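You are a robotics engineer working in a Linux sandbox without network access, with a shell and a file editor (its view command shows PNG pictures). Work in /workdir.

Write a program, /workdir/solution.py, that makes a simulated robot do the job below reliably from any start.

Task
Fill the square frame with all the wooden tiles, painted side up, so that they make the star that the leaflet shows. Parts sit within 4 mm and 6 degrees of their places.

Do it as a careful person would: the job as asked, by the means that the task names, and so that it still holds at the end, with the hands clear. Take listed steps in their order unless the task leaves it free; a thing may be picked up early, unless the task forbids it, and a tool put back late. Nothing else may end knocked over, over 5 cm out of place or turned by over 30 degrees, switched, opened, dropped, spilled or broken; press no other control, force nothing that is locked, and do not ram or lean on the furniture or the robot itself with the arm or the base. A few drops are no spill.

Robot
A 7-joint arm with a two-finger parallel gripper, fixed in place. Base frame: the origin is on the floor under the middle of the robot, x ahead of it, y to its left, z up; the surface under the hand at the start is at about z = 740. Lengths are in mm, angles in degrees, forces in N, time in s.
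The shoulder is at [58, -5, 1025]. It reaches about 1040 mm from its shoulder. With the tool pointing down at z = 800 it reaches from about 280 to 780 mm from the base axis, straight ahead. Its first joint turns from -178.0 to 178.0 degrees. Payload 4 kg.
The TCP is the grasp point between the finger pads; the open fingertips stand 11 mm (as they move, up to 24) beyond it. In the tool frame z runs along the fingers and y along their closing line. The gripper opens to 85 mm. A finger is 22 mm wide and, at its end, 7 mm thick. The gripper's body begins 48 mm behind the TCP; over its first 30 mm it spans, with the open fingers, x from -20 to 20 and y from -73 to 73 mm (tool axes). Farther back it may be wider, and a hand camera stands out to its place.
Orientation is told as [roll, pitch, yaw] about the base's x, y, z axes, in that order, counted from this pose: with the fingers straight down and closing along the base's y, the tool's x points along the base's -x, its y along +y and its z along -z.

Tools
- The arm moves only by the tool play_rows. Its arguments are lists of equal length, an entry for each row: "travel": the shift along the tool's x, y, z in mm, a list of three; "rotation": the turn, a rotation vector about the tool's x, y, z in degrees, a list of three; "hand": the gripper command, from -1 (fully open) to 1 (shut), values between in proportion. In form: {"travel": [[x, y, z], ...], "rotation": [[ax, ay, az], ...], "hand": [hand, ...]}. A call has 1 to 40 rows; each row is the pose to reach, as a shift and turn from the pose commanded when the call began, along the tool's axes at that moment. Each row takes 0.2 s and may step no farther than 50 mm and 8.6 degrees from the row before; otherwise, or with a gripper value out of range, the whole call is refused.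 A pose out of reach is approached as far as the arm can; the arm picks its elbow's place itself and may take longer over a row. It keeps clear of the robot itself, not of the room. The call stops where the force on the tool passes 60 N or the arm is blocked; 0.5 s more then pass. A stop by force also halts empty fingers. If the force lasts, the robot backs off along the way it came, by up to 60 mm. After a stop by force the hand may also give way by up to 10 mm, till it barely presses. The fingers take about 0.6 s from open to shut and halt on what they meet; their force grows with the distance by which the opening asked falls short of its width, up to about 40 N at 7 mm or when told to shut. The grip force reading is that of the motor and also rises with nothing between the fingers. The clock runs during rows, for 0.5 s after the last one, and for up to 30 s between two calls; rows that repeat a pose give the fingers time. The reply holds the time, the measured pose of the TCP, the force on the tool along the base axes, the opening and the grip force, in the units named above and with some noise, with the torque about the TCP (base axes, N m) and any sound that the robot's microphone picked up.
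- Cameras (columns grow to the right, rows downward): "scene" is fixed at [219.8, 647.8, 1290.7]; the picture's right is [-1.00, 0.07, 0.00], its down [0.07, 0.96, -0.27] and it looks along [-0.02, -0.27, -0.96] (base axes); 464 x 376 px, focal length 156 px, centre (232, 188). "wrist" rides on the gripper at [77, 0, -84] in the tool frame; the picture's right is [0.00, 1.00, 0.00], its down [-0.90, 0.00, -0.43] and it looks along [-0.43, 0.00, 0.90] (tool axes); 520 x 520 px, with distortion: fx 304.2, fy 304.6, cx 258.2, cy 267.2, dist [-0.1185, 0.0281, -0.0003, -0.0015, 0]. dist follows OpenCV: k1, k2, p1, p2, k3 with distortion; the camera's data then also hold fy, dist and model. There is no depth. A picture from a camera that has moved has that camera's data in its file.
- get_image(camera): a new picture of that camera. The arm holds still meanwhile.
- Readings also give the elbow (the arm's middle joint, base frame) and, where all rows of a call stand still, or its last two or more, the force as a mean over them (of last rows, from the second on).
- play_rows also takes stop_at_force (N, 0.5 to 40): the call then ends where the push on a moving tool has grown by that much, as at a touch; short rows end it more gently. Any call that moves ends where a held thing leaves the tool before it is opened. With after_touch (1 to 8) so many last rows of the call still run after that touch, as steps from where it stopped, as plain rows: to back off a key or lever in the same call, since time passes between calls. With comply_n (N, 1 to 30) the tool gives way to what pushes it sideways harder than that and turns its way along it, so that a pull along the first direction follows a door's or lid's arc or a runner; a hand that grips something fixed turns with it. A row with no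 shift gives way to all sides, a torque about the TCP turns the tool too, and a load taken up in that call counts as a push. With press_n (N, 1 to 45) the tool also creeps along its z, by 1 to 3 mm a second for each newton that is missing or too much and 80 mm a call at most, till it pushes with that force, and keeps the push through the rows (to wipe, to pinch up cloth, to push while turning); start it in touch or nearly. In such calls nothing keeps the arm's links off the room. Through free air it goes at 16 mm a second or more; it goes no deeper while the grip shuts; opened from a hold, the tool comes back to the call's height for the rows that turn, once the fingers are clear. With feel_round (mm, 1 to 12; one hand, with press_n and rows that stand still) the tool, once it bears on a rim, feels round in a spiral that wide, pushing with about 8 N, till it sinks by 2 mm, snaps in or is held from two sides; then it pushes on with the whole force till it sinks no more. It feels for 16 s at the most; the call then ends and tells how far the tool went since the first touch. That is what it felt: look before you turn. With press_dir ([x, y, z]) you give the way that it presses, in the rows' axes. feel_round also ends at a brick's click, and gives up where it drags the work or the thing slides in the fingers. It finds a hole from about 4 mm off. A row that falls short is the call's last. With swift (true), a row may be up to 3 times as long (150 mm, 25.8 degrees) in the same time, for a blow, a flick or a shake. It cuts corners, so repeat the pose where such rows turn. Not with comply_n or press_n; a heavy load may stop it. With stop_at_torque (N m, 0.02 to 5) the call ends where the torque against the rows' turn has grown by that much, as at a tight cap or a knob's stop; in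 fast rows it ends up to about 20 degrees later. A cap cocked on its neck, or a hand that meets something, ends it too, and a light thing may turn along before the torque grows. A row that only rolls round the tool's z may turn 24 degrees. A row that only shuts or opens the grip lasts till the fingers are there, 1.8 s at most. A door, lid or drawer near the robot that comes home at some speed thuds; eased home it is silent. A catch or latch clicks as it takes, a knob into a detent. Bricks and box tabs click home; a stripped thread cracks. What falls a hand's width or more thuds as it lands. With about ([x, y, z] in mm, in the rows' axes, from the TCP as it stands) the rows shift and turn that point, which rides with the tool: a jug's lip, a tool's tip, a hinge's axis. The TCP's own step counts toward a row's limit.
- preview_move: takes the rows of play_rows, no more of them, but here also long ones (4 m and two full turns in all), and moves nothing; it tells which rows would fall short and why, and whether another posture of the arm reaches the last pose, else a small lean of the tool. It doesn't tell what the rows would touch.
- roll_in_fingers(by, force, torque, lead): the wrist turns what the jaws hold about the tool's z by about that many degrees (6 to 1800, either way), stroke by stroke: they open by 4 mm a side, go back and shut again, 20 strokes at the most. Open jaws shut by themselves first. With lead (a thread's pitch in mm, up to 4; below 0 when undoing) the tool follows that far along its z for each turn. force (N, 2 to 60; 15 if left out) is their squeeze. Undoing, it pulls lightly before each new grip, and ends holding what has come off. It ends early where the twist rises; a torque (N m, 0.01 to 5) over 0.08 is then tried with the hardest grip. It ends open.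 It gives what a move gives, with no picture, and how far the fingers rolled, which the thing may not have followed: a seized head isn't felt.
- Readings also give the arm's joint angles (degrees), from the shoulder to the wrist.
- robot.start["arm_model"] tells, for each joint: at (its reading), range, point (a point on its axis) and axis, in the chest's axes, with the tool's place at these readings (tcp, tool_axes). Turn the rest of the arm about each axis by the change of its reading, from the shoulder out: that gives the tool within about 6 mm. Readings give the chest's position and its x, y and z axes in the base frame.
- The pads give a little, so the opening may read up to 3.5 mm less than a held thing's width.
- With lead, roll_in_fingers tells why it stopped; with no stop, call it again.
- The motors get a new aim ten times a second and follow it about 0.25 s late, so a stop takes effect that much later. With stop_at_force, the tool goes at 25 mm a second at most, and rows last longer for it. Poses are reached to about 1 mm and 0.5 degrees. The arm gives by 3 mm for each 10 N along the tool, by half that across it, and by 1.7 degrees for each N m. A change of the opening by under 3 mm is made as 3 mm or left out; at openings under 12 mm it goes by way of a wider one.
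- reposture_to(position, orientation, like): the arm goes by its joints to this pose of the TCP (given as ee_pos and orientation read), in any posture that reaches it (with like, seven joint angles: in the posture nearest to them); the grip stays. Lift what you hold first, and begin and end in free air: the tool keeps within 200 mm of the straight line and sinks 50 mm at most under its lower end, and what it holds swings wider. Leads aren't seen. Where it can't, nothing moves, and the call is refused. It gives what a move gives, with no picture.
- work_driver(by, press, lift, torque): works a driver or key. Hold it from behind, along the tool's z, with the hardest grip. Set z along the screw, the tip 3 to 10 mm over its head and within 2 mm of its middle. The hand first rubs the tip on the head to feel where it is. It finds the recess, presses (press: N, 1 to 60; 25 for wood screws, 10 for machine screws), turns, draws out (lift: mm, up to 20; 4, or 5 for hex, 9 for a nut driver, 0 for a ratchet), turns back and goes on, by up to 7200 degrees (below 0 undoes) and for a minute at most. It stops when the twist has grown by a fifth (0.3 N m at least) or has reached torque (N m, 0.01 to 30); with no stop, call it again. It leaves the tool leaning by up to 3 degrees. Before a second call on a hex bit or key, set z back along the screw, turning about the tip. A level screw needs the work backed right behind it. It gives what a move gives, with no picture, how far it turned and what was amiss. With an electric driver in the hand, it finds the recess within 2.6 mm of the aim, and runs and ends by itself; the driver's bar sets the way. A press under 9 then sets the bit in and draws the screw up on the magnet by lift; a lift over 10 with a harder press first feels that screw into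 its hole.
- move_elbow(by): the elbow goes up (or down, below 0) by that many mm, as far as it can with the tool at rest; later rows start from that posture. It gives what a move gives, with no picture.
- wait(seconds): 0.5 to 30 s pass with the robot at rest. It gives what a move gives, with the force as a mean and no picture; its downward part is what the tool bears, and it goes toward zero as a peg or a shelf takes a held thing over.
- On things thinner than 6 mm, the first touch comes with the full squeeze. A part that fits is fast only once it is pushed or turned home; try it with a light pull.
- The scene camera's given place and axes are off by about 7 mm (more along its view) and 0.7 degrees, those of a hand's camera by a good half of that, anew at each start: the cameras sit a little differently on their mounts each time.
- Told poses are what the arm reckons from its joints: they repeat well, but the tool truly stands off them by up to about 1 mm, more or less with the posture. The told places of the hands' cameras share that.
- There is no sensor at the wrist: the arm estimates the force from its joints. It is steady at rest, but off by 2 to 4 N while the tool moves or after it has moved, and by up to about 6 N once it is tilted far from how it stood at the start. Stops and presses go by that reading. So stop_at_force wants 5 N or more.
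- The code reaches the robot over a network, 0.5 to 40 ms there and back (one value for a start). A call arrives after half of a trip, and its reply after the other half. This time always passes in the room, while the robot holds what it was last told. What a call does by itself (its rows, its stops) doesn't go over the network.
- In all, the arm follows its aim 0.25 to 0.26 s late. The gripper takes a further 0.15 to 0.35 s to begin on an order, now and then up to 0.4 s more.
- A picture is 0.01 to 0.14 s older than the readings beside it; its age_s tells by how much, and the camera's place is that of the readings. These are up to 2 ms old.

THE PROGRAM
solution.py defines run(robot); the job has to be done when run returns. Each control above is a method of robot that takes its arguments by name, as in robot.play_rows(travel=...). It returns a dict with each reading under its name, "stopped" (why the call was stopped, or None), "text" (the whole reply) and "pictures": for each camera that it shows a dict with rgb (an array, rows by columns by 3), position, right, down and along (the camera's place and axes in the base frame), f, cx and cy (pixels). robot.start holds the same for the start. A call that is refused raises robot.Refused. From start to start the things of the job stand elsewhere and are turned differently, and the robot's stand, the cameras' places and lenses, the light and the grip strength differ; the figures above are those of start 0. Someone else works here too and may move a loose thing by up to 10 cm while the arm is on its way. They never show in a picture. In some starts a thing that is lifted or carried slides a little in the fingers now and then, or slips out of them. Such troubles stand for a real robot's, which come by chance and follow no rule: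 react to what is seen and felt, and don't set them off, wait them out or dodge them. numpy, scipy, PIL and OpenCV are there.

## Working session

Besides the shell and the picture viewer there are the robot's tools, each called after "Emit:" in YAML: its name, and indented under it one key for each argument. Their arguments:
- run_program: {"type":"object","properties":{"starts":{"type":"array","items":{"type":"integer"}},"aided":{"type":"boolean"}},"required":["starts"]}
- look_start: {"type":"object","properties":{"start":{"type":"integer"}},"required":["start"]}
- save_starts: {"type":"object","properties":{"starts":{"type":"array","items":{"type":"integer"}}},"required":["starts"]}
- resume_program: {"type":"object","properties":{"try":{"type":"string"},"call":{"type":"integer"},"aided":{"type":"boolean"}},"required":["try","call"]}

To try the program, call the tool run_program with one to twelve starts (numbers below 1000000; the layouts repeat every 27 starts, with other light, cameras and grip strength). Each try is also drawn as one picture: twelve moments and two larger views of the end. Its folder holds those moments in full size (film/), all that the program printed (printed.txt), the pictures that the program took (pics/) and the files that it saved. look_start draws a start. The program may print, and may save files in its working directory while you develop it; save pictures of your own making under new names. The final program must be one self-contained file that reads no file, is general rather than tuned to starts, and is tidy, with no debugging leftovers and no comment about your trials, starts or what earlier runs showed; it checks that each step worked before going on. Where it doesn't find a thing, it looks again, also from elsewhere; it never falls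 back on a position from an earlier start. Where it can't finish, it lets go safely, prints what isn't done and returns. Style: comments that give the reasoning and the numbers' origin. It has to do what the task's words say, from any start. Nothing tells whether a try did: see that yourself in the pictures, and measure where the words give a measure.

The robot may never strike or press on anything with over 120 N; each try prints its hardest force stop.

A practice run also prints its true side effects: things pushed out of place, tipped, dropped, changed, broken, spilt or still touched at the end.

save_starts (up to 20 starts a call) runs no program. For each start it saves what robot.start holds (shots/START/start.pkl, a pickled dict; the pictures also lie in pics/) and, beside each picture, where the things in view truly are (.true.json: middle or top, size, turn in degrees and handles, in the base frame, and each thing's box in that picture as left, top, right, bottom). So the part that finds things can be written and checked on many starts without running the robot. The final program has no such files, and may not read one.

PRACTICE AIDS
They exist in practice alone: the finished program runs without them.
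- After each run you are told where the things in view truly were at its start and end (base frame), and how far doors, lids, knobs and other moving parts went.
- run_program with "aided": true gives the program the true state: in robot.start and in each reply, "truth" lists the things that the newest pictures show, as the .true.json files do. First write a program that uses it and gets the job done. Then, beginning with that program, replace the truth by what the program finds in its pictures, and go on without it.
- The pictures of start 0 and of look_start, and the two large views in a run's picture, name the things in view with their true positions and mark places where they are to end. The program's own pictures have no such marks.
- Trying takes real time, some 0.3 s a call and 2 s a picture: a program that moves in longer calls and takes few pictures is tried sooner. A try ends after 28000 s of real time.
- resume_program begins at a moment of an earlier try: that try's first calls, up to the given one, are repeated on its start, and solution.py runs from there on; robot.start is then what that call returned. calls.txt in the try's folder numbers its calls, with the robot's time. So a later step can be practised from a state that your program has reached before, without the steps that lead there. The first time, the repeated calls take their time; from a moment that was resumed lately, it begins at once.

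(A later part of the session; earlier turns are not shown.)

```bash
cd /workdir && cat src/10_base.py src/20_shapes.py src/25_hand.py src/30_things.py
```

```text
"""Lay the leaflet's star: 16 wooden tiles, painted side up, in a square frame.

The frame is found with the scene camera and then serves as the target on which
the wrist camera is calibrated. A survey with that camera gives a model of the table:
boards, leaflet and the pose of each tile, fitted to its colours and edges. Every move
is checked against that model before it is made.

The tiles go in in the leaflet's order, which is also low before tall: each is held by
its top few millimetres, so the fingers stay over its neighbours. A tile that lies on
its side or back, or can't be held that way, is first set down on a free spot so that
it tips over as needed. There is a look before each grasp, before and after each tile
goes in, and at the end. When anything is not as expected, the hand is emptied, the
tiles are looked for anew, and the work goes on from what is then seen.

Lengths are in mm, angles in degrees, forces in N. Costs only rank choices: 1 is a
noticeable drawback, and each term is scaled by the amount that is about that bad.
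"""

import functools
import itertools

import cv2
import numpy as np
from scipy.spatial.transform import Rotation

UP = np.array([0.0, 0.0, 1.0])
TOOL_DOWN = np.diag([-1.0, 1.0, -1.0])   # tool axes at orientation [0, 0, 0]


class Trouble(Exception):
    """A step did not work; the caller looks again and tries anew."""


# ---------------------------------------------------------------- geometry

def unit(v):
    return v / np.linalg.norm(v, axis=-1, keepdims=True)


def turn(vector):
    """Rotation matrix of a rotation vector in degrees."""
    return cv2.Rodrigues(np.radians(np.asarray(vector, float)))[0]


def turn_vector(matrix):
    return Rotation.from_matrix(matrix).as_rotvec(degrees=True)


def orthonormal(matrix):
    """The nearest true rotation; rounding errors grow where poses are built on each other."""
    return Rotation.from_matrix(matrix).as_matrix()


def spin(angle):
    return turn(UP * angle)


def heading(v):
    return np.degrees(np.arctan2(v[1], v[0]))


def along(angle):
    return np.array([np.cos(np.radians(angle)), np.sin(np.radians(angle)), 0.0])


def wrap(angle, period=360.0):
    return (angle + period / 2) % period - period / 2


def angle_between(a, b):
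    return np.degrees(np.arccos(np.clip(np.dot(a, b), -1.0, 1.0)))


def shortest_turn(a, b):
    """The least rotation that takes unit vector a to unit vector b."""
    axis = np.cross(a, b)
    if np.linalg.norm(axis) < 1e-9:
        axis = np.cross(a, [0.6, 0.0, 0.8])
    return turn(unit(axis) * angle_between(a, b))


class Pose:
    """A rigid placement: axes R (columns) and origin p."""

    def __init__(self, R=None, p=(0.0, 0.0, 0.0)):
        self.R = np.eye(3) if R is None else R
        self.p = np.array(p, float)

    def __matmul__(self, other):
        return Pose(self.R @ other.R, self.R @ other.p + self.p)

    def __call__(self, points):
        return np.asarray(points, float) @ self.R.T + self.p

    def inverse(self):
        return Pose(self.R.T, -self.R.T @ self.p)

    def local(self, points):
        return (np.asarray(points, float) - self.p) @ self.R

    def shifted(self, shift):
        return Pose(self.R, self.p + shift)

    def raised(self, height):
        return self.shifted(UP * height)

    def at_height(self, z):
        return self.raised(z - self.p[2])

    def nudged(self, step):
        """Shifted by step[:3] and turned about its origin by step[3:] (outer axes)."""
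        return Pose(turn(step[3:]) @ self.R, self.p + step[:3])

    def step_to(self, other):
        return np.r_[other.p - self.p, turn_vector(other.R @ self.R.T)]

    @property
    def yaw(self):
        return heading(self.R[:, 0])


def stack(poses):
    """Poses as arrays of axes and of origins."""
    return np.array([pose.R for pose in poses]).reshape(-1, 3, 3), np.array([pose.p for pose in poses]).reshape(-1, 3)


# ------------------------------------------------------------------ shapes

class Prism:
    """A convex outline (counter-clockwise) drawn out along z, about its middle.
    A bevel round the bottom counts for its looks only, not for the room it takes."""

    def __init__(self, outline, height, bevel=0.0):
        self.outline = np.array(outline, float)
        self.height, self.bevel = height, bevel
        n = len(self.outline)
        self.corners = np.vstack([np.c_[self.outline, np.full(n, z)] for z in (height / 2, -height / 2)])
        sides = np.roll(self.outline, -1, 0) - self.outline
        # Faces: top, bottom, then the sides; each runs counter-clockwise seen from outside.
        self.normals = np.vstack([UP, -UP, unit(np.c_[sides[:, 1], -sides[:, 0], np.zeros(n)])])
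        self.faces = [list(range(n)), list(range(2 * n - 1, n - 1, -1))]
        self.faces += [[i, n + i, n + (i + 1) % n, (i + 1) % n] for i in range(n)]
        self.offsets = np.array([self.corners[f[0]] @ m for f, m in zip(self.faces, self.normals)])
        owner = {(a, b): k for k, f in enumerate(self.faces) for a, b in zip(f, f[1:] + f[:1])}
        self.edges = [(a, b, k, owner[b, a]) for (a, b), k in owner.items()]
        # The corners as the bevel leaves them: top, underside, and the bevel's upper edge.
        this, last = self.normals[2:], np.roll(self.normals[2:], 1, axis=0)
        outward = (this + last) / (1.0 + (this * last).sum(axis=1, keepdims=True))
        self.blunt = np.vstack([self.corners[:n], self.corners[n:] - bevel * outward, self.corners[n:] + bevel * UP])
        self.radius = np.linalg.norm(self.corners, axis=1).max()
        self.ways = np.unique(np.vstack([UP, [along(heading(side).round(3) % 180.0) for side in sides]]), axis=0)
        self.wires = np.vstack([np.linspace(*self.corners[[a, b]], 12) for a, b, _, _ in self.edges if a < b])

    def distance(self, points):
        """Distance of local points outside the nearest face plane (below 0 inside)."""
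        return (points @ self.normals.T - self.offsets).max(axis=-1)

    def outline_distance(self, points):
        """The same, seen along z."""
        return (points @ self.normals[2:].T - self.offsets[2:]).max(axis=-1)

    def blocks(self, eye, points, grow=0.0):
        """Which sight lines from eye to the local points pass through the prism."""
        slope = (points - eye) @ self.normals.T
        cut = (self.offsets + grow - self.normals @ eye) / np.where(np.abs(slope) < 1e-9, 1e-9, slope)
        enter = np.where(slope < 0, cut, 0.0).max(axis=1)
        leave = np.where(slope >= 0, cut, 1.0).min(axis=1)
        return enter < np.minimum(leave, 1.0)


def box(x, y, z):
    return Prism(np.array([(1, -1), (1, 1), (-1, 1), (-1, -1)]) * [x / 2, y / 2], z)


def hull(points):
    """The convex outline of points in the plane, counter-clockwise, true to 4 mm."""
    outline = cv2.convexHull(np.float32(points[:, :2]), clockwise=False)
    return cv2.approxPolyDP(outline, 4.0, True)[:, 0]


class Body:
    """A prism somewhere in the room."""

    def __init__(self, shape, pose):
        self.shape, self.pose = shape, pose

    @property
    def corners(self):
        return self.pose(self.shape.corners)

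    @property
    def top(self):
        return self.corners[:, 2].max()

    def distance(self, points):
        return self.shape.distance(self.pose.local(points))

    def blocks(self, eye, points, grow=0.0):
        return self.shape.blocks(self.pose.local(eye), self.pose.local(points), grow)

    def gaps(self, shape, R, p):
        """How far another prism stands off this body at each of many poses, or a
        little less: the widest gap along any axis that can separate two convex solids."""
        R, p = self.pose.R.T @ R, self.pose.local(p)
        back = R.transpose(0, 2, 1)
        crossed = np.cross((shape.ways @ back)[:, :, None], self.shape.ways).reshape(len(p), -1, 3)
        size = np.linalg.norm(crossed, axis=2, keepdims=True)
        axes = np.concatenate([np.where(size > 1e-3, crossed / np.maximum(size, 1e-3), UP), shape.normals @ back,
                               np.tile(self.shape.normals, (len(p), 1, 1))], axis=1)
        own, other = axes @ self.shape.corners.T, axes @ (R @ shape.corners.T + p[..., None])
        return np.maximum(own.min(axis=2) - other.max(axis=2), other.min(axis=2) - own.max(axis=2)).max(axis=1)

    def segments(self, view):
        """The edges that face the camera, as (start, end, direction into their face)."""
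        shape, corners = self.shape, self.corners
        eye = self.pose.local(view.camera.p)
        facing = (shape.normals @ eye - shape.offsets) / np.linalg.norm(eye)
        # A face that shows as a sliver of a few pixels has edges that can't be told apart.
        breadth = facing * shape.height * view.focal[0] / np.linalg.norm(eye)
        sliver = (breadth > 0.5) & (breadth < 3.0)
        found = []
        for a, b, face, other in shape.edges:
            if facing[face] > max(facing[other], 0.0) and not sliver[face] and not sliver[other]:
                inward = np.cross(self.pose.R @ shape.normals[face], unit(corners[b] - corners[a]))
                bevel = shape.bevel * (1 in (face, other))
                cut = bevel * self.pose.R @ shape.normals[face if facing[face] + facing[other] > 0 else other]
                found.append((corners[a] - cut, corners[b] - cut, inward))
        return found


def block(x, y, z):
    """A box from its spans along the three axes."""
    low, high = np.sort([x, y, z], axis=1).T
    return Body(box(*(high - low)), Pose(p=(low + high) / 2))


# -------------------------------------------------------------------- hand

PARTS_IN_VIEW = 10   # the first so many of hand_parts can show in a wrist picture
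# Each part's margin: the farther from the fingertips, the less well it is known.
HAND_MARGINS = [0.0] * 2 + [0.5, 1.0, 2.0] * 2 + [3.0, 3.0, 5.0, 5.0, 5.0, 8.0]


def finger_tip(width):
    """How far the fingertips stand beyond the TCP: 11 mm open, 24 mm shut. They
    swing on 57 mm links that stand upright at an opening of 11 mm."""
    return 24.0 - 57.2 + np.sqrt(57.2 ** 2 - (width / 2 - 5.5) ** 2)


@functools.lru_cache(maxsize=None)
def hand_parts(width):
    """Boxes round the hand in the tool's axes, from the robot's description and its
    pictures: pads, finger links, body, camera, the wrist's modules and the wrist."""
    half, tip = width / 2, finger_tip(width)
    parts = [block((-11, 11), (s * half, s * (half + 7.5)), (tip - 38, tip)) for s in (1, -1)]
    for s in (1, -1):
        parts.append(block((-9, 9), (s * (half + 3), s * (half + 13.5)), (tip - 45, tip - 8)))
        parts.append(block((-15, 15), (s * (half + 1), s * (half + 31)), (tip - 65, tip - 38)))
        parts.append(block((-20, 20), (s * 10, s * min(half + 44, 73)), (-50, tip - 48)))
    parts.append(block((-20, 20), (-73, 73), (-85, -48)))
    parts.append(block((-32, 32), (-42, 42), (-100, -55)))
    parts.append(block((-54, 46), (-40, 40), (-145, -92)))
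    parts.append(block((68, 100), (-17, 17), (-116, -83)))
    parts.append(block((38, 76), (-48, 48), (-160, -125)))
    parts.append(block((-46, 46), (-46, 46), (-350, -140)))
    return parts


# --------------------------------------------------------- things of the job
# Sizes are those of the kit. Where the things stand is found in the pictures.

TABLE = 740.0
SIDE = 46.0                               # every tile is built on this edge
LEG = SIDE / np.sqrt(2.0)                 # width of a diamond, height of a triangle
LONG, SHORT = SIDE * along(22.5)[:2]      # half diagonals of a diamond
BEVEL = 2.4                               # round a tile's underside; it leads the tile into its slot
FLOOR, RIM = 7.5, 8.0                     # frame: floor over the table, rim over the floor
INNER, OUTER = 80.5, 102.0                # frame: half widths
BOARD = box(280.0, 220.0, 16.0)           # the two boards that the tiles start on
EDGE_MARGIN = 140.0                       # a tile that falls may tumble on by some three lengths
LEAFLET_HEIGHT = 266.0
LEAFLET = Prism([(-120.0, 0.0), (120.0, 0.0), (0.0, LEAFLET_HEIGHT)], 420.0)   # a folded stand


class Kind:
    """A sort of tile. Its origin is its centre of mass and its z the painted side.
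    grips: (middle, closing direction, width, demerit); demerit 0 is fit for laying."""

    def __init__(self, name, outline, height, period, grips):
        self.name, self.shape, self.height, self.period = name, Prism(outline, height, BEVEL), height, period
        self.grips = [(np.array([x, y, 0.0]), along(angle), width, demerit) for x, y, angle, width, demerit in grips]
        self.grips.append((np.zeros(3), UP, height, 1.0))


DIAMOND = [(LONG, 0), (0, SHORT), (-LONG, 0), (0, -SHORT)]
DIAMOND_GRIPS = [(0, 0, 67.5, LEG, 0), (0, 0, -67.5, LEG, 0)]
SQUARE = Kind("green square", box(SIDE, SIDE, 1).outline, 16.0, 90, [(0, 0, 0, SIDE, 0), (0, 0, 90, SIDE, 0)])
# A triangle is best held between its long side and its apex. Along a short side,
# or from tip to tip, it holds by friction only, which does for fetching it.
TRIANGLE = Kind("white triangle", [(2 * LEG / 3, 0), (-LEG / 3, LEG), (-LEG / 3, -LEG)], 16.0, 360,
                [(LEG / 6, 0, 0, LEG, 0), (LEG / 6 - 2, LEG / 2 - 2, -45, SIDE, 2.0),
                 (LEG / 6 - 2, 2 - LEG / 2, 45, SIDE, 2.0), (2 - LEG / 3, 0, 90, 2 * LEG, 3.0)])
YELLOW = Kind("yellow diamond", DIAMOND, 21.0, 180, DIAMOND_GRIPS)
RED = Kind("red diamond", DIAMOND, 27.0, 180, DIAMOND_GRIPS)
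KINDS = (SQUARE, TRIANGLE, YELLOW, RED)   # in the order of the leaflet's steps


class Tile(Body):
    def __init__(self, kind, pose):
        super().__init__(kind.shape, pose)
        self.kind = kind
        self.examined = False   # from close by and from several sides, since it last moved
        self.mishaps = 0        # failed tries to take or lay it
        self.crowds = False     # it lies in its place, but leaves a neighbour too little room

    @property
    def tilt(self):
        return angle_between(self.pose.R[:, 2], UP)

    @property
    def flat(self):
        """Level, and painted side up."""
        return self.tilt < 2.0


class Frame:
    """The square frame; its origin is the middle of its floor."""

    PARTS = [block((-OUTER, OUTER), (-OUTER, OUTER), (-FLOOR, 0))] + [
        block(*[(s * INNER, s * OUTER), (-OUTER, OUTER)][::order], (0, RIM)) for s in (1, -1) for order in (1, -1)]

    def __init__(self, pose):
        self.pose = pose

    @property
    def bodies(self):
        return [Body(part.shape, self.pose @ part.pose) for part in self.PARTS]

    def segments(self, view):
        """The rim's upper edges; the lower ones lie in shadow. Being chamfered, they show
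        a little below its top, unless the outer chamfer is itself out of sight."""
        found, eye = [], self.pose.local(view.camera.p)
        for k in range(4):
            u, v = along(90.0 * k), along(90.0 * k + 90.0)
            outer = (OUTER, RIM - 2.0) if eye @ (u + UP) > OUTER + RIM else (OUTER - 2.5, RIM + 0.5)
            for (half, z), inward in ((outer, -u), ((INNER, RIM - 0.9), u)):
                found.append((*self.pose([(u + s * v) * half + z * UP for s in (-1, 1)]), self.pose.R @ inward))
        return found


def star():
    """The 16 places in the frame's axes, as the leaflet shows them: (kind, pose, outward).
    Squares fill the corners and triangles the middles of the walls; seen from above,
    each triangle has a red diamond to its counter-clockwise side and a yellow one to the other.
    The frame is 4 mm wider than the star; outward shares that out among the joints."""
    wall = SIDE + LEG
    for kind, angle, radius, yaw, outward in (
            (SQUARE, 45.0, SIDE + LEG, 0.0, 2.0), (TRIANGLE, 0.0, wall - LEG / 3, 180.0, 1.5),
            (YELLOW, -22.5, LONG, -22.5, 1.2), (RED, 22.5, LONG, 22.5, 1.0)):
        for quarter in (0.0, 90.0, 180.0, 270.0):
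            way = along(angle + quarter)
            yield kind, Pose(spin(yaw + quarter), way * radius + UP * kind.height / 2), way * outward


class Room:
    """All that is known to stand on the table."""

    def __init__(self, frame):
        self.frame, self.table, self.leaflet, self.boards, self.tiles = frame, None, None, [], []
        self.bounds = None   # the hand keeps within these

    @property
    def bases(self):
        return self.boards + self.frame.bodies

    @property
    def bodies(self):
        return self.bases + self.tiles + ([self.leaflet] if self.leaflet else [])

    @property
    def framed(self):
        """The tiles that lie in the frame."""
        return [tile for tile in self.tiles if np.abs(self.frame.pose.local(tile.pose.p)[:2]).max() < INNER]

    def missing(self, kind):
        return 4 - sum(tile.kind is kind for tile in self.tiles)

    def explains(self, kind, point):
        """Is a patch of this kind's colour at the point likely to be part of a known tile?"""
        return any(tile.distance(point) < 10.0 for tile in self.tiles if tile.kind is kind or self.missing(kind) <= 0)

    def tiles_within(self, point, reach):
        return [tile for tile in self.tiles if np.linalg.norm((tile.pose.p - point)[:2]) < reach]

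    def near(self, point, reach):
        return [body for body in self.bodies if body.distance(point) < reach]

    def off_edges(self, point):
        """The shift that brings a point to EDGE_MARGIN inside the table's edges."""
        shape = self.table.shape
        over = shape.normals[2:] @ self.table.pose.local(point) - shape.offsets[2:] + EDGE_MARGIN
        return -self.table.pose.R @ shape.normals[2 + over.argmax()] * max(over.max(), 0.0)

    def levels(self, point, reach):
        """The heights of the table and of the boards and frame within reach of a point."""
        return np.array([TABLE] + [body.top for body in self.bases
                                   if body.distance(np.r_[point[:2], body.pose.p[2]]) < reach])

    def clearance(self, R, p, width, held=None, ignore=None, enough=12.0):
        """At many tool poses, the room that the hand and a held tile have to spare."""
        least = np.full(len(p), enough)
        # The leaflet is only found to some 8 mm, and a touch would shift it.
        bodies = [(body, body.top, 8.0 * (body is self.leaflet)) for body in self.bodies if body is not ignore]
        for part, margin in zip(hand_parts(round(width)) + [held] * bool(held), HAND_MARGINS + [0.0]):
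            part_R, part_p = R @ part.pose.R, p + R @ part.pose.p
            corners = part.shape.corners @ part_R.transpose(0, 2, 1) + part_p[:, None]
            low = corners[..., 2].min(axis=1)
            least = np.minimum(least, low - TABLE - margin)
            if self.bounds:
                least = np.minimum(least, -self.bounds.distance(corners).max(axis=1) - margin)
            for body, top, extra in bodies:
                rough = np.maximum(body.distance(part_p) - part.shape.radius, low - top)
                close = np.flatnonzero((rough - margin - extra < least) & (least > -3.0))
                if len(close):
                    gaps = body.gaps(part.shape, part_R[close], part_p[close])
                    least[close] = np.minimum(least[close], gaps - margin - extra)
        return least
```

```bash
cd /workdir && cat src/40_arm.py src/70_plan.py
```

```text
# --------------------------------------------------------------------- arm

class Arm:
    """Absolute moves on top of play_rows, which only knows relative rows."""

    REACH = 718.0        # shoulder to wrist: 735 stretched, less a margin for a bent elbow
    HAND = 309.5         # wrist centre to TCP, from the arm model
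    ROLL_LIMIT = 168.0   # the last joint ends at 175

    def __init__(self, robot):
        self.robot = robot
        model = robot.start["arm_model"]
        chest = Pose(np.array(robot.start["chest axes"]).T, robot.start["chest position"])
        self.rest = np.array(model["at"])
        self.points = chest(model["point"])
        self.axes = unit(np.array(model["axis"]) @ chest.R.T)
        self.limits = np.array(model["range"])
        self.shoulder = np.r_[self.points[0, :2], self.points[1, 2]]
        self.read(robot.start)
        self.rest_pose = self.aim = self.pose
        self.opening = 85.0
        # A plain posture, elbow up, over where the hand first stood. On its way there
        # the tool may sink by 50 mm, so it is that much higher than the leaflet.
        azimuth = self.azimuth(self.pose.p)
        self.plain_pose = Pose(spin(azimuth - 90.0) @ TOOL_DOWN, self.pose.p).at_height(TABLE + LEAFLET_HEIGHT + 55.0)
        joints = np.array([azimuth, 20.0, 0.0, 85.0, 0.0, 75.0, 90.0])
        self.plain_joints = self.follow(joints, self.line(self.forward(joints)[0], self.plain_pose))[0]

    def read(self, reply):
        self.reply = reply
        turned = Rotation.from_euler("xyz", reply["orientation"], degrees=True).as_matrix()
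        self.pose = Pose(turned @ TOOL_DOWN, reply["ee_pos"])
        self.joints = np.array(reply["joint angles"])
        self.width = reply["grip_width"]

    def call(self, control, **arguments):
        try:
            self.read(control(**arguments))
        except self.robot.Refused as refusal:
            raise Trouble("a move was refused: %s" % refusal) from refusal

    def azimuth(self, p):
        return heading((p - self.shoulder).T)

    def spare_reach(self, R, p):
        """How much farther from the shoulder the wrist centre could be, at one tool pose or many."""
        return self.REACH - np.linalg.norm(p - self.HAND * R[..., 2] - self.shoulder, axis=-1)

    def awkward(self, R, p):
        """0 where the last joint is well inside its range, rising to 1 at its ends,
        which it meets when the camera points toward the robot."""
        side = heading(-R[..., 0].T) - self.azimuth(p)
        return np.clip(1.0 - np.abs(wrap(side - 15.0)) / 70.0, 0.0, 1.0)

    def forward(self, joints):
        """Tool pose and Jacobian (mm and degrees, per degree) at these joint angles."""
        chain, points, axes = Pose(), [], []
        for point, axis, angle in zip(self.points, self.axes, joints - self.rest):
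            points.append(chain(point))
            axes.append(chain.R @ axis)
            R = turn(axis * angle)
            chain = chain @ Pose(R, point - R @ point)
        pose = chain @ self.rest_pose
        axes = np.array(axes)
        return pose, np.hstack([np.radians(np.cross(axes, pose.p - points)), axes]).T

    def excess(self, joints):
        """By how many degrees a joint is too near its end."""
        return np.maximum(self.limits[:, 0] - joints, joints - self.limits[:, 1]).max() + 175.0 - self.ROLL_LIMIT

    def follow(self, joints, poses):
        """Joint angles after following the poses with least motion, as the robot
        does, and their worst excess on the way."""
        weight, excess = np.array([0.2, 0.2, 0.2, 1.0, 1.0, 1.0]), -np.inf
        for goal in poses:
            for _ in range(2):
                pose, J = self.forward(joints)
                J = J * weight[:, None]
                error = pose.step_to(goal) * weight
                joints = joints + J.T @ np.linalg.solve(J @ J.T + 1e-3 * np.eye(6), error)
            excess = max(excess, self.excess(joints))
        return joints, excess

    @staticmethod
    def line(start, goal, laps=0, step=40.0, sweep=8.0):
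        """Poses on the straight way to goal. The tool's z swings over directly,
        while the roll about it takes the short way plus so many full turns.
        A row may step 50 mm and 8.6 degrees at most."""
        swing = shortest_turn(start.R[:, 2], goal.R[:, 2])
        roll = heading(((swing @ start.R).T @ goal.R)[:, 0]) + 360.0 * laps
        swing = turn_vector(swing)
        count = max(np.linalg.norm(goal.p - start.p) / step,
                    np.hypot(np.linalg.norm(swing), roll) / sweep, 1.0)
        parts = np.linspace(0.0, 1.0, int(np.ceil(count)) + 1)[1:]
        return [Pose(turn(swing * a) @ start.R @ spin(roll * a), start.p + (goal.p - start.p) * a)
                for a in parts]

    def legs(self, start, joints, stops):
        """The straight legs (from, to, laps) through the stops, each rolling the way
        that keeps the last joint in range, and the joints at the end. None if there is none."""
        legs = []
        for goal in stops:
            end, excess = self.follow(joints, self.line(start, goal, 0, 80.0, 20.0))
            laps = int(np.sign(end[6])) if abs(end[6]) > self.ROLL_LIMIT else 0
            if laps:
                end, excess = self.follow(joints, self.line(start, goal, laps, 80.0, 20.0))
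            if excess > max(self.excess(joints), 0.0) + 0.5 or self.spare_reach(goal.R, goal.p) < -3.0:
                return None, joints
            legs.append((start, goal, laps))
            start, joints = goal, end
        return legs, joints

    def play(self, poses, **options):
        """Run through the poses; False if the arm was stopped or fell short."""
        while poses:
            # A call has 40 rows at most; 20 rows of 8 degrees also stay below half a turn.
            far = any(np.trace(self.aim.R.T @ q.R) < -0.9 for q in poses[:40])
            count = 20 if far else 40
            part, poses = poses[:count], poses[count:]
            rows = [self.aim.inverse() @ q for q in part]
            self.call(self.robot.play_rows, travel=[row.p.tolist() for row in rows],
                      rotation=[turn_vector(row.R).tolist() for row in rows],
                      hand=[1.0 - self.opening / 42.5] * len(rows), **options)
            if self.reply["stopped"] or "out of reach" in self.reply["text"]:
                self.aim = self.pose     # the robot then counts from where it got to
                if "left the tool" in (self.reply["stopped"] or ""):
                    self.call(self.robot.wait, seconds=0.5)   # for the fingers to shut, which shows them empty
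                    raise Trouble("the tile has slipped out")
                return False
            self.aim = Pose(orthonormal(part[-1].R), part[-1].p)
        return True

    def travel(self, legs):
        """Move along legs in free air, or raise Trouble. A repeated row keeps each corner sharp."""
        poses = [pose for start, goal, laps in legs for pose in self.line(start, goal, laps) + [goal]]
        if not self.play(poses):
            raise Trouble("the arm did not get there: %s" % (self.reply["stopped"] or "out of reach"))
        # The joints stick by some 0.5 mm at random; only a lasting error is a drift of the aim.
        self.aim = self.aim.nudged(0.3 * self.aim.step_to(self.pose))

    def creep(self, *stops, step=5.0, force=8.0):
        """Move slowly through the stops; False if the hand meets something on the way.
        The force reading is off by up to 4 N in motion, so it takes twice that to tell a touch."""
        poses = [pose for a, b in zip((self.aim,) + stops, stops) for pose in self.line(a, b, 0, step, step)]
        return self.play(poses + poses[-1:], stop_at_force=force)

    @property
    def wound(self):
        """Is the shoulder or the wrist turned so far round that it would soon meet the end of a joint?"""
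        return abs(wrap(self.joints[0] - self.azimuth(self.pose.p))) > 90.0 or abs(self.joints[4]) > 105.0

    def unwind(self):
        """Up, and then by the joints to the plain posture; no straight move leads there from a wound one."""
        goal = self.plain_pose
        self.play(self.line(self.aim, self.aim.at_height(max(self.aim.p[2], goal.p[2]))))
        self.call(self.robot.reposture_to, position=goal.p.tolist(), like=self.plain_joints.tolist(),
                  orientation=[0.0, 0.0, float(heading(-goal.R[:, 0]))])
        self.aim = self.pose

    def set_opening(self, opening):
        if opening != self.opening:
            self.opening = opening
            self.play([self.aim])

    def view_pose(self, target, height, side, back=0.0):
        """Tool over the target, with the camera turned by side from pointing at the robot
        and drawn back by back; it leans in from the robot's side where it would not reach upright."""
        azimuth = self.azimuth(target)
        for lean in range(0, 50, 2):
            R = turn(along(azimuth - 90.0) * lean) @ spin(azimuth + side) @ TOOL_DOWN
            pose = Pose(R, target + R @ [back, 0.0, -height])
            if self.spare_reach(pose.R, pose.p) > 15.0:
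                break
        return pose


# ---------------------------------------------------------------- planning

DEPTH = 6.0       # of the fingertips down a tile's side; its neighbours end 5 to 8 mm under its top
LET_GO = 7.0      # the opening grows by this to release, little enough for the neighbours
WAY_OUT = 25.0    # after this much of the way back, the opened fingers are clear of a tile
STAND_OFF = 55.0  # the last look at a tile is from this far back along the fingers
FLIGHT = TABLE + 95.0   # lowest TCP height on the way: a held tile then clears those on the boards
PAD = np.array([(x, 0.0, -z) for x in range(-10, 11, 2) for z in range(1, 20, 2)])   # 2 mm apart, from the tip


class Grasp:
    """A way to take a tile: hold is the tool's pose in the tile's axes once it is gripped.
    The hand may come in turned from that by cant; the pads then turn the tile as they shut."""

    def __init__(self, tile, hold, cant, width, opening, cost):
        self.tile, self.hold, self.cant, self.width, self.opening, self.cost = tile, hold, cant, width, opening, cost

    @property
    def pose(self):
        return self.tile.pose @ self.hold @ self.cant

    @property
    def stand_off(self):
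        return self.pose @ Pose(p=-STAND_OFF * UP)


def grasps(tile, room, arm, for_laying):
    """The ways to take a tile that are in reach and touch nothing else. A grip for
    laying is shallow, centred, on the painted side and nearly square to the tile."""
    found, (kind, normal) = [], (tile.kind, tile.pose.R[:, 2])
    upper = normal if normal[2] >= 0 or for_laying else -normal
    # Only a leaning hand reaches a far tile, and it may have to lean along the closing line, too.
    far = not for_laying and arm.spare_reach(TOOL_DOWN, tile.pose.p) < 0
    for middle, closing, width, demerit in kind.grips:
        y, by_faces = tile.pose.R @ closing, closing[2] > 0.5
        # A grip by friction alone squeezes out a tile that stands on its side.
        if abs(y[2]) > 0.85 or (for_laying and demerit) or (demerit > 1.0 and abs(normal[2]) < 0.7):
            continue
        straight = unit(y * y[2] - UP) if by_faces else -upper
        outward = np.sign(y @ along(arm.azimuth(tile.pose.p)))
        tip, cants = UP * finger_tip(width), (0.0, 8.0, 15.0) if far and demerit <= 1.0 else (0.0,)
        # The choices: pitch about the closing line, extra depth, shift along the pads, and cant.
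        if for_laying:
            choices = itertools.product(range(-12, 13, 6), (0.0, -1.8), (0.0,), cants)
        elif by_faces:
            choices = itertools.product(range(-90, 91, 9), (0.0, 3.0, -3.0), (0.0, -6.0, 6.0, -12.0, 12.0), cants)
        else:
            choices = itertools.product(range(-90, 91, 6), (0.0, 3.0, -2.0, -4.5), (0.0, -5.0, 5.0), cants)
        poses, turns, costs = [], [], []
        for pitch, deeper, aside, cant in choices:
            z = turn(y * pitch) @ straight
            lean = angle_between(z, -UP)
            anchor = tile.pose(middle) + (-5.0 * z if by_faces else upper * (kind.height / 2 - DEPTH))
            anchor += z * width / 2 * np.sin(np.radians(cant))   # the depth counts for the higher finger
            for sign in (1, -1) * int(lean < 76.0):
                R = np.array([np.cross(sign * y, z), sign * y, z]).T
                turns.append(Pose(turn([-sign * outward * cant, 0.0, 0.0]), tip) @ Pose(p=-tip))
                poses.append(Pose(R, anchor + R @ ([aside, 0.0, deeper] - tip)))
                seat = abs(pitch) / 12.0 - deeper if for_laying else max(-deeper, 0.0) ** 2 / 8.0 - deeper / 15.0
                costs.append(demerit + seat + lean / 80.0 + abs(aside) / 12.0 + cant / 8.0)
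        R, p = stack([pose @ canted for pose, canted in zip(poses, turns)])
        # After a mishap the choice is shaken up, so as not to repeat it.
        costs = costs + arm.awkward(R, p) + np.random.default_rng(tile.mishaps).uniform(0, min(tile.mishaps, 3), len(p))
        # A grip by the faces needs a fair part of the pads (in square mm) on the tile.
        pads = (PAD + tip) @ R.transpose(0, 2, 1) + p[:, None]
        area = 4.0 * (tile.distance(pads) < 0).sum(axis=1) if by_faces else np.full(len(p), np.inf)
        costs += np.maximum(130.0 - area, 0.0) / 50.0
        left = np.flatnonzero((arm.spare_reach(R, p) > 0) & (area > 60.0))
        left = left[room.clearance(R[left], p[left], width, ignore=tile) > 0.3]
        # Open wide where there is room, to allow for errors; else only just enough.
        for extra, demerit in ((17.0, 0.0), (11.0, 0.4), (6.0, 1.2)):
            opening = min(width + extra, 85.0)
            spare = room.clearance(R[left], p[left], opening)
            for i, gap in zip(left[spare > 1.0], spare[spare > 1.0]):
                found.append(Grasp(tile, tile.pose.inverse() @ poses[i], turns[i], width, opening,
                                   costs[i] + demerit + max(4.0 - gap, 0.0) / 4.0))
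            left = left[spare <= 1.0]
    return found


def route(room, arm, start, joints, goal, width, held=None):
    """Legs of a clear way, up, across and down, and the joints at its end; None if none is found.
    With a tile in the hand it keeps away from the table's edges if it can."""
    need = min(room.clearance(*stack([start, goal]), width, held).min(), 8.0) - 0.5
    ways = [(0, 0, 1), (20, 0, 1)] * bool(held)
    for rise, inward, wary in ways + [(0, 0, 0), (35, 0, 0), (35, 70, 0), (100, 0, 0), (100, 140, 0), (200, 140, 0)]:
        stops = []
        for pose in (start, goal):
            stop = pose.at_height(max(start.p[2], goal.p[2], FLIGHT) + rise).shifted(wary * room.off_edges(pose.p))
            toward_robot = -along(arm.azimuth(stop.p))
            stop = stop.shifted(toward_robot * inward)
            for _ in range(3):
                stop = stop.shifted(toward_robot * max(-arm.spare_reach(stop.R, stop.p), 0.0))
            stops.append(stop)
        stops = [b for a, b in zip([start] + stops, stops + [goal]) if np.abs(a.step_to(b)).max() > 1e-6] or [goal]
        legs, end = arm.legs(start, joints, stops)
        if legs is None:
            continue
        poses = [pose for a, b, laps in legs for pose in arm.line(a, b, laps, 10.0, 5.0)]
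        if room.clearance(*stack(poses), width, held).min() >= need:
            return legs, end
    return None, joints


def approach(room, arm, grasp):
    """The joints at the grasp if the hand can get there from where it is, else None."""
    way_in = arm.line(grasp.stand_off, grasp.pose, 0, 8.0)
    if room.clearance(*stack(way_in), grasp.opening).min() < 0.5:
        return None
    legs, joints = route(room, arm, arm.aim, arm.joints, grasp.stand_off, arm.opening)
    return joints if legs and arm.legs(grasp.stand_off, joints, [grasp.pose])[0] else None


def hover_height(room):
    """How high over the frame's floor a tile waits for the last look before it goes in."""
    return max([RIM] + [tile.top - room.frame.pose.p[2] for tile in room.framed]) + 10.0


def plan_laying(tile, places, room, arm):
    """A grasp and a place (the tile's pose in the frame's axes) such that the tile
    can go straight in. None if it has to be set down and gripped anew first."""
    options = [(grasp, place @ Pose(spin(angle))) for grasp in grasps(tile, room, arm, True)
               for place in places for angle in range(0, 360, tile.kind.period)]
    if not options:
        return None
    R, p = stack([room.frame.pose @ place @ grasp.hold for grasp, place in options])
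    rise, width = hover_height(room), options[0][0].width
    # The fingers may stop on a neighbour with the tile 3 mm over the floor; it is well down its slot by then.
    spare = np.minimum(*[room.clearance(R, p + 3.0 * UP, width + more, ignore=tile) for more in (0.0, LET_GO)])
    free = room.clearance(R, p + rise * UP, width, ignore=tile, enough=25.0)
    twist = [np.linalg.norm(turn_vector(grasp.pose.R.T @ axes)) for (grasp, _), axes in zip(options, R)]
    cost = np.array([grasp.cost for grasp, _ in options]) + arm.awkward(R, p) + np.array(twist) / 500.0 - free / 25.0
    cost[(spare < 0.5) | (arm.spare_reach(R, p + rise * UP) < 0)] = np.inf
    joints = {}
    for i in [i for i in np.argsort(cost) if cost[i] < np.inf][:25]:
        grasp, place = options[i]
        if grasp not in joints:
            joints[grasp] = approach(room, arm, grasp)
        if joints[grasp] is not None and arm.legs(grasp.stand_off, joints[grasp], [Pose(R[i], p[i]).raised(rise)])[0]:
            return grasp, place
    return None


class Release:
    """The best slant at which to let go of a held tile over a flat top. A tile comes to rest
    on the face that the plumb line from its middle passes through, so a hand that leans
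    far enough tips it from its side, or from its back, to lie painted side up.
    down is the plumb line in the tool's axes; height is that of the TCP over the top."""

    SLANTS = np.array([turn(along(angle) * lean) @ UP
                       for angle in range(0, 360, 15) for lean in np.arange(3.0, 79.0, 2.5)])
    TO_GO = np.array([14.0, 0.0, 7.5])   # the work left if it lands on its back, its underside, a side

    def __init__(self, kind, hold, width):
        shape, corners = kind.shape, hold.local(kind.shape.blunt)
        downs = np.vstack([-hold.R[2], UP, self.SLANTS])
        plumb = downs @ hold.R.T
        # How far inside each face's outline the plumb line passes, in degrees.
        inside = np.full((len(downs), len(shape.faces)), np.inf)
        for a, b, face, _ in shape.edges:
            inside[:, face] = np.minimum(inside[:, face], plumb @ unit(np.cross(shape.blunt[a], shape.blunt[b])))
        face, sure = inside.argmax(axis=1), np.degrees(np.arcsin(inside.max(axis=1)))
        fall = np.degrees(np.arccos(np.clip((plumb * shape.normals[face]).sum(axis=1), -1, 1)))
        tile_low = (downs @ corners.T).max(axis=1)
        drop = np.maximum(self.hand_low(round(width), downs) - tile_low, 0.0)
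        cost = (self.TO_GO[np.minimum(face, 2)] + fall / 40.0 + drop / 5.0
                + np.maximum(18.0 - sure, 0.0) / 4.0 + (1.0 - downs[:, 2]) / 2.0)
        cost[(drop > 6.0) | (downs[:, 2] < 0.2)] = 99.0
        # Held by its sides, a tile tips reliably only about the fingers' closing line.
        cost += 20.0 * np.maximum(np.abs(downs[:, 1]) - 0.12, 0.0) * (abs(hold.R[2, 1]) < 0.5)
        # A tile that lies on a finger topples over its tip unless it stands steady on it and
        # the top. If it reaches far up between the fingers, they may drag it along.
        on_finger = np.flatnonzero((np.abs(downs[:, 1]) > 0.4) & (cost < 99.0))
        steady = self.steadiness(shape, hold, width, downs[on_finger]) - drop[on_finger]
        between = finger_tip(width) - corners[:, 2].min()
        cost[on_finger] += np.maximum(5.0 - steady, 0.0) / 2.0 + 8.0 * (steady < 1.0) + max(between - 15.0, 0.0) / 8.0
        # Stood on a point, with its middle well over the height that it has on a side, it tumbles on as it falls.
        middle = tile_low + drop - downs @ hold.local(np.zeros(3))
        cost[on_finger] += np.maximum(middle[on_finger] - LEG / 2 - 11.0, 0.0)
        best = cost.argmin()
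        self.cost, self.down, self.fall = cost[best], downs[best], fall[best]
        self.height = tile_low[best] + drop[best]
        self.kind, self.hold, self.width = kind, hold, width

    @staticmethod
    def hand_low(width, downs):
        """How far the hand, shut on the tile or opened, reaches down from the TCP at each slant."""
        return np.max([(downs @ part.corners.T).max(axis=1) + margin + 1.0 for opening in (width, width + LET_GO)
                       for part, margin in zip(hand_parts(round(opening)), HAND_MARGINS)], axis=0)

    @staticmethod
    def steadiness(shape, hold, width, downs):
        """How far (mm) the plumb line passes inside what bears the tile at each slant:
        the lower fingertip, the tile's lowest corner, and the next if that is as good as level with it."""
        corners = hold.local(shape.blunt[:len(shape.corners)])
        depths = downs @ corners.T
        lowest = np.argsort(-depths, axis=1)[:, :2]
        level = np.ptp(np.take_along_axis(depths, lowest, 1), axis=1, keepdims=True) < 1.5
        tips = np.array([[-9.0, 0.0, finger_tip(width)], [9.0, 0.0, finger_tip(width)]])
        tips = tips + np.sign(downs[:, None, 1:2]) * [0.0, width / 2, 0.0]
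        feet = np.hstack([tips, corners[np.where(level, lowest, lowest[:, :1])]]) - hold.local(np.zeros(3))
        a, b = np.array(list(itertools.permutations(range(4), 2))).T
        ways = unit(np.cross(feet[:, a] - feet[:, b] + 1e-6, downs[:, None]))
        return (ways @ feet.transpose(0, 2, 1)).max(axis=2).min(axis=1)


def way_out(R):
    """The way in which the opened fingers first leave a tile, at one pose or many: back along
    themselves, but level where one of them lies under the tile and would lift it."""
    return np.where(np.abs(R[..., 2, 1:2]) > 0.4, unit(-R[..., 2] * [1, 1, 1e-3]), -R[..., 2])


def plan_setting(release, room, arm, start, joints, ignore=None):
    """The tool's pose for setting a tile down on a free spot in easy reach, or None."""
    cells = Plan(room.frame.pose.p, 560.0, 16.0, TABLE).points.reshape(-1, 3)
    reach = np.linalg.norm((cells - arm.shoulder)[:, :2], axis=1)
    cells = cells[(reach > 400.0) & (reach < arm.REACH - 45.0)]
    radius = release.kind.shape.radius + release.fall / 4.0
    spots = []
    for base in [room.table] + room.boards:
        # It has to lie well within its base, most of all the table, and clear of what stands on that.
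        top, border = base.top, radius + (25.0 if base is room.table else -15.0)
        spare = -base.shape.outline_distance(base.pose.local(cells)) - border
        for body in room.bodies:
            if body is not ignore and body.top > top + 2.0:
                spare = np.minimum(spare, -radius + Prism(hull(body.corners), 1.0).outline_distance(cells))
        spots += [(np.linalg.norm(cell - room.frame.pose.p) / 300.0 + np.linalg.norm(room.off_edges(cell)) / 40.0
                   - min(gap, 25.0) / 12.0, np.r_[cell[:2], top]) for cell, gap in zip(cells, spare) if gap > 3.0]
    spots = sorted(spots, key=lambda spot: spot[0])[:150:2]
    slant, held = shortest_turn(release.down, -UP), Tile(release.kind, release.hold.inverse())
    poses, cost = [], []
    for (merit, spot), angle in itertools.product(spots, range(0, 360, 20)):
        R = spin(angle) @ slant
        poses.append(Pose(R, np.r_[(spot - R @ held.pose.p)[:2], spot[2] + release.height]))
        cost.append(merit + np.linalg.norm(turn_vector(start.R.T @ R)) / 400.0)
    if not poses:
        return None
    R, p = stack(poses)
    opened = release.width + LET_GO
    out = p + WAY_OUT * way_out(R)
    spare = np.minimum.reduce([room.clearance(R, stop + 7.0 * UP, opened, ignore=ignore)
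                               for stop in (p, out, out - 20.0 * R[..., 2] - 4.0 * UP)])
    cost = np.array(cost) + arm.awkward(R, p) - spare / 4.0
    cost[(spare < 7.0) | (arm.spare_reach(R, p) < 10.0)] = np.inf
    for i in [i for i in np.argsort(cost) if cost[i] < np.inf][:120]:
        away = Pose(R[i], out[i] - 20.0 * R[i][:, 2])
        legs, end = arm.legs(start, joints, [poses[i].raised(30.0), poses[i], away])
        # The arm has to get out again, too, which it doesn't once the wrist is wound far round.
        if (legs and arm.excess(end) < -4.0 and abs(end[4]) < 125.0
                and arm.legs(away, end, [away.raised(60.0), arm.view_pose(p[i], 90.0, -165.0)])[0]):
            return poses[i]
    return None


def plan_fetching(tile, room, arm):
    """The grasp that brings a tile nearest to lying painted side up on a free spot; or None."""
    options = grasps(tile, room, arm, False)
    costs = [grasp.cost + Release(tile.kind, grasp.hold, grasp.width).cost for grasp in options]
    # The best ones are much alike, so some from further down the list are tried as well.
    order = np.argsort(costs)
    for i in np.r_[order[:25], order[25::len(order) // 25 + 1]]:
        grasp = options[i]
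        joints = approach(room, arm, grasp)
        release = Release(tile.kind, grasp.hold, grasp.width)
        if joints is not None and plan_setting(release, room, arm, grasp.stand_off, joints, tile):
            note("fetch: cost %.1f, of it release %.1f, fall %.0f" % (costs[i], release.cost, release.fall), grasp.width, grasp.pose.R[:, 2].round(2), release.down.round(2))
            return grasp
    return None


def slides(tile, room, arm):
    """The level shifts that a tile has room for, first those that bring it into the open and into reach."""
    middle, low = tile.pose.p, tile.corners[:, 2].min()
    shifts = np.array([along(angle) * length for angle in range(0, 360, 15) for length in (20.0, 45.0)])
    p = middle + shifts[:, None] * np.linspace(0.0, 1.0, 8)[:, None]
    # On its way it must not meet anything, nor leave what it lies on.
    spare = np.minimum(-room.table.shape.outline_distance(room.table.pose.local(p)) - 30.0, 25.0)
    for body in room.near(middle, 120.0):
        if body.top > low + 3.0 and body is not tile:
            gaps = body.gaps(tile.shape, np.tile(tile.pose.R, (spare.size, 1, 1)), p.reshape(-1, 3))
            spare = np.minimum(spare, gaps.reshape(spare.shape))
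        elif body in room.boards and body.shape.outline_distance(body.pose.local(middle)) < 0:
            spare = np.minimum(spare, -body.shape.outline_distance(body.pose.local(p)))
    merit = spare[:, -1] + 0.3 * np.minimum(arm.spare_reach(TOOL_DOWN, p[:, -1]), 40.0)
    free = spare.min(axis=1) > np.minimum(spare[:, 0], 2.0) - 0.5
    return shifts[free][np.argsort(-merit[free])]


def plan_sliding(tile, room, arm):
    """For a tile that can't be gripped: where the shut fingers start, their shift, and whether
    they drag the tile by its top, for want of room to push it from behind. Or None."""
    middle, tip = tile.pose.p, hand_parts(0)[0].corners[:4]
    tip = np.vstack([tip, tip * [1, -1, 1]])
    rise = tile.shape.normals @ tile.pose.R[2]
    top = middle + UP * (tile.shape.offsets[rise > 0.01] / rise[rise > 0.01]).min()
    sides = (-90, -270, -135, -225, -180)
    for shift, dragging, side in itertools.product(slides(tile, room, arm), (False, True), sides):
        way = unit(shift)
        gap = 0.0 if dragging else 14.0
        # Pressed behind its middle, a tall tile doesn't topple.
        point = top - way * (6.0 if dragging else ((middle - tile.corners) @ way).max() + gap)
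        if not dragging:
            point[2] = room.levels(point, 15.0).max() + 4.0
        pose = arm.view_pose(point, finger_tip(0.0), side)
        corners = pose(tip)
        pose = pose.shifted(point - corners[corners[:, 2] < corners[:, 2].min() + 1.0].mean(axis=0))
        stops = [pose.raised(STAND_OFF), pose, pose.shifted(shift + way * gap / 2)]
        if (room.clearance(*stack(arm.line(*stops[:2], 0, 10.0)), 0.0, ignore=tile if dragging else None).min() > 1.0
                and room.clearance(*stack(arm.line(*stops[1:], 0, 10.0)), 0.0, ignore=tile).min() > 1.0
                and point[2] < top[2] - 0.3 * gap + 0.1):
            legs, joints = route(room, arm, arm.aim, arm.joints, stops[0], arm.opening)
            if legs and arm.legs(stops[0], joints, stops[1:])[0]:
                return pose, stops[2].p - pose.p, dragging
    return None


def plan_entry(kind, goal, room):
    """Poses that take a tile down into its slot, and its least room on the way. Just
    over each level of neighbours it moves to where it clears them best, if need be right
    up against the taller ones that it is already between. Just over the floor it moves home."""
    floor, span = room.frame.pose.p[2], np.arange(-4.2, 4.3, 0.3)
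    steps = np.array(list(itertools.product(span, span, np.arange(-2.0, 2.1, 0.5))))
    R = Rotation.from_euler("z", steps[:, 2], degrees=True).as_matrix() @ goal.R
    p = goal.p + steps * [1, 1, 0]
    astray = np.hypot(steps[:, 0], steps[:, 1]) + np.radians(np.abs(steps[:, 2])) * kind.shape.radius
    levels = {}
    for body in room.near(goal.p, kind.shape.radius + 8.0):
        top = round((body.top - floor) / 2.0) * 2.0
        if top > 2.0 and body.gaps(kind.shape, *stack([goal]))[0] < 8.0:
            levels[top] = np.minimum(levels.get(top, np.inf), body.gaps(kind.shape, R, p))
    way, passed, least = [], np.full(len(p), np.inf), np.inf
    for top in sorted(levels, reverse=True):
        best = np.argmax(np.minimum(levels[top], 1.6) + 3.0 * np.minimum(passed - 0.3, 0.0) - 0.1 * astray)
        way.append((Pose(R[best], p[best]), top + 2.5))
        passed, least = np.minimum(passed, levels[top]), min(least, levels[top][best])
    best = np.argmax(3.0 * np.minimum(passed - 0.3, 0.0) - astray)
    return way + [(Pose(R[best], p[best]), 0.0)], least
```

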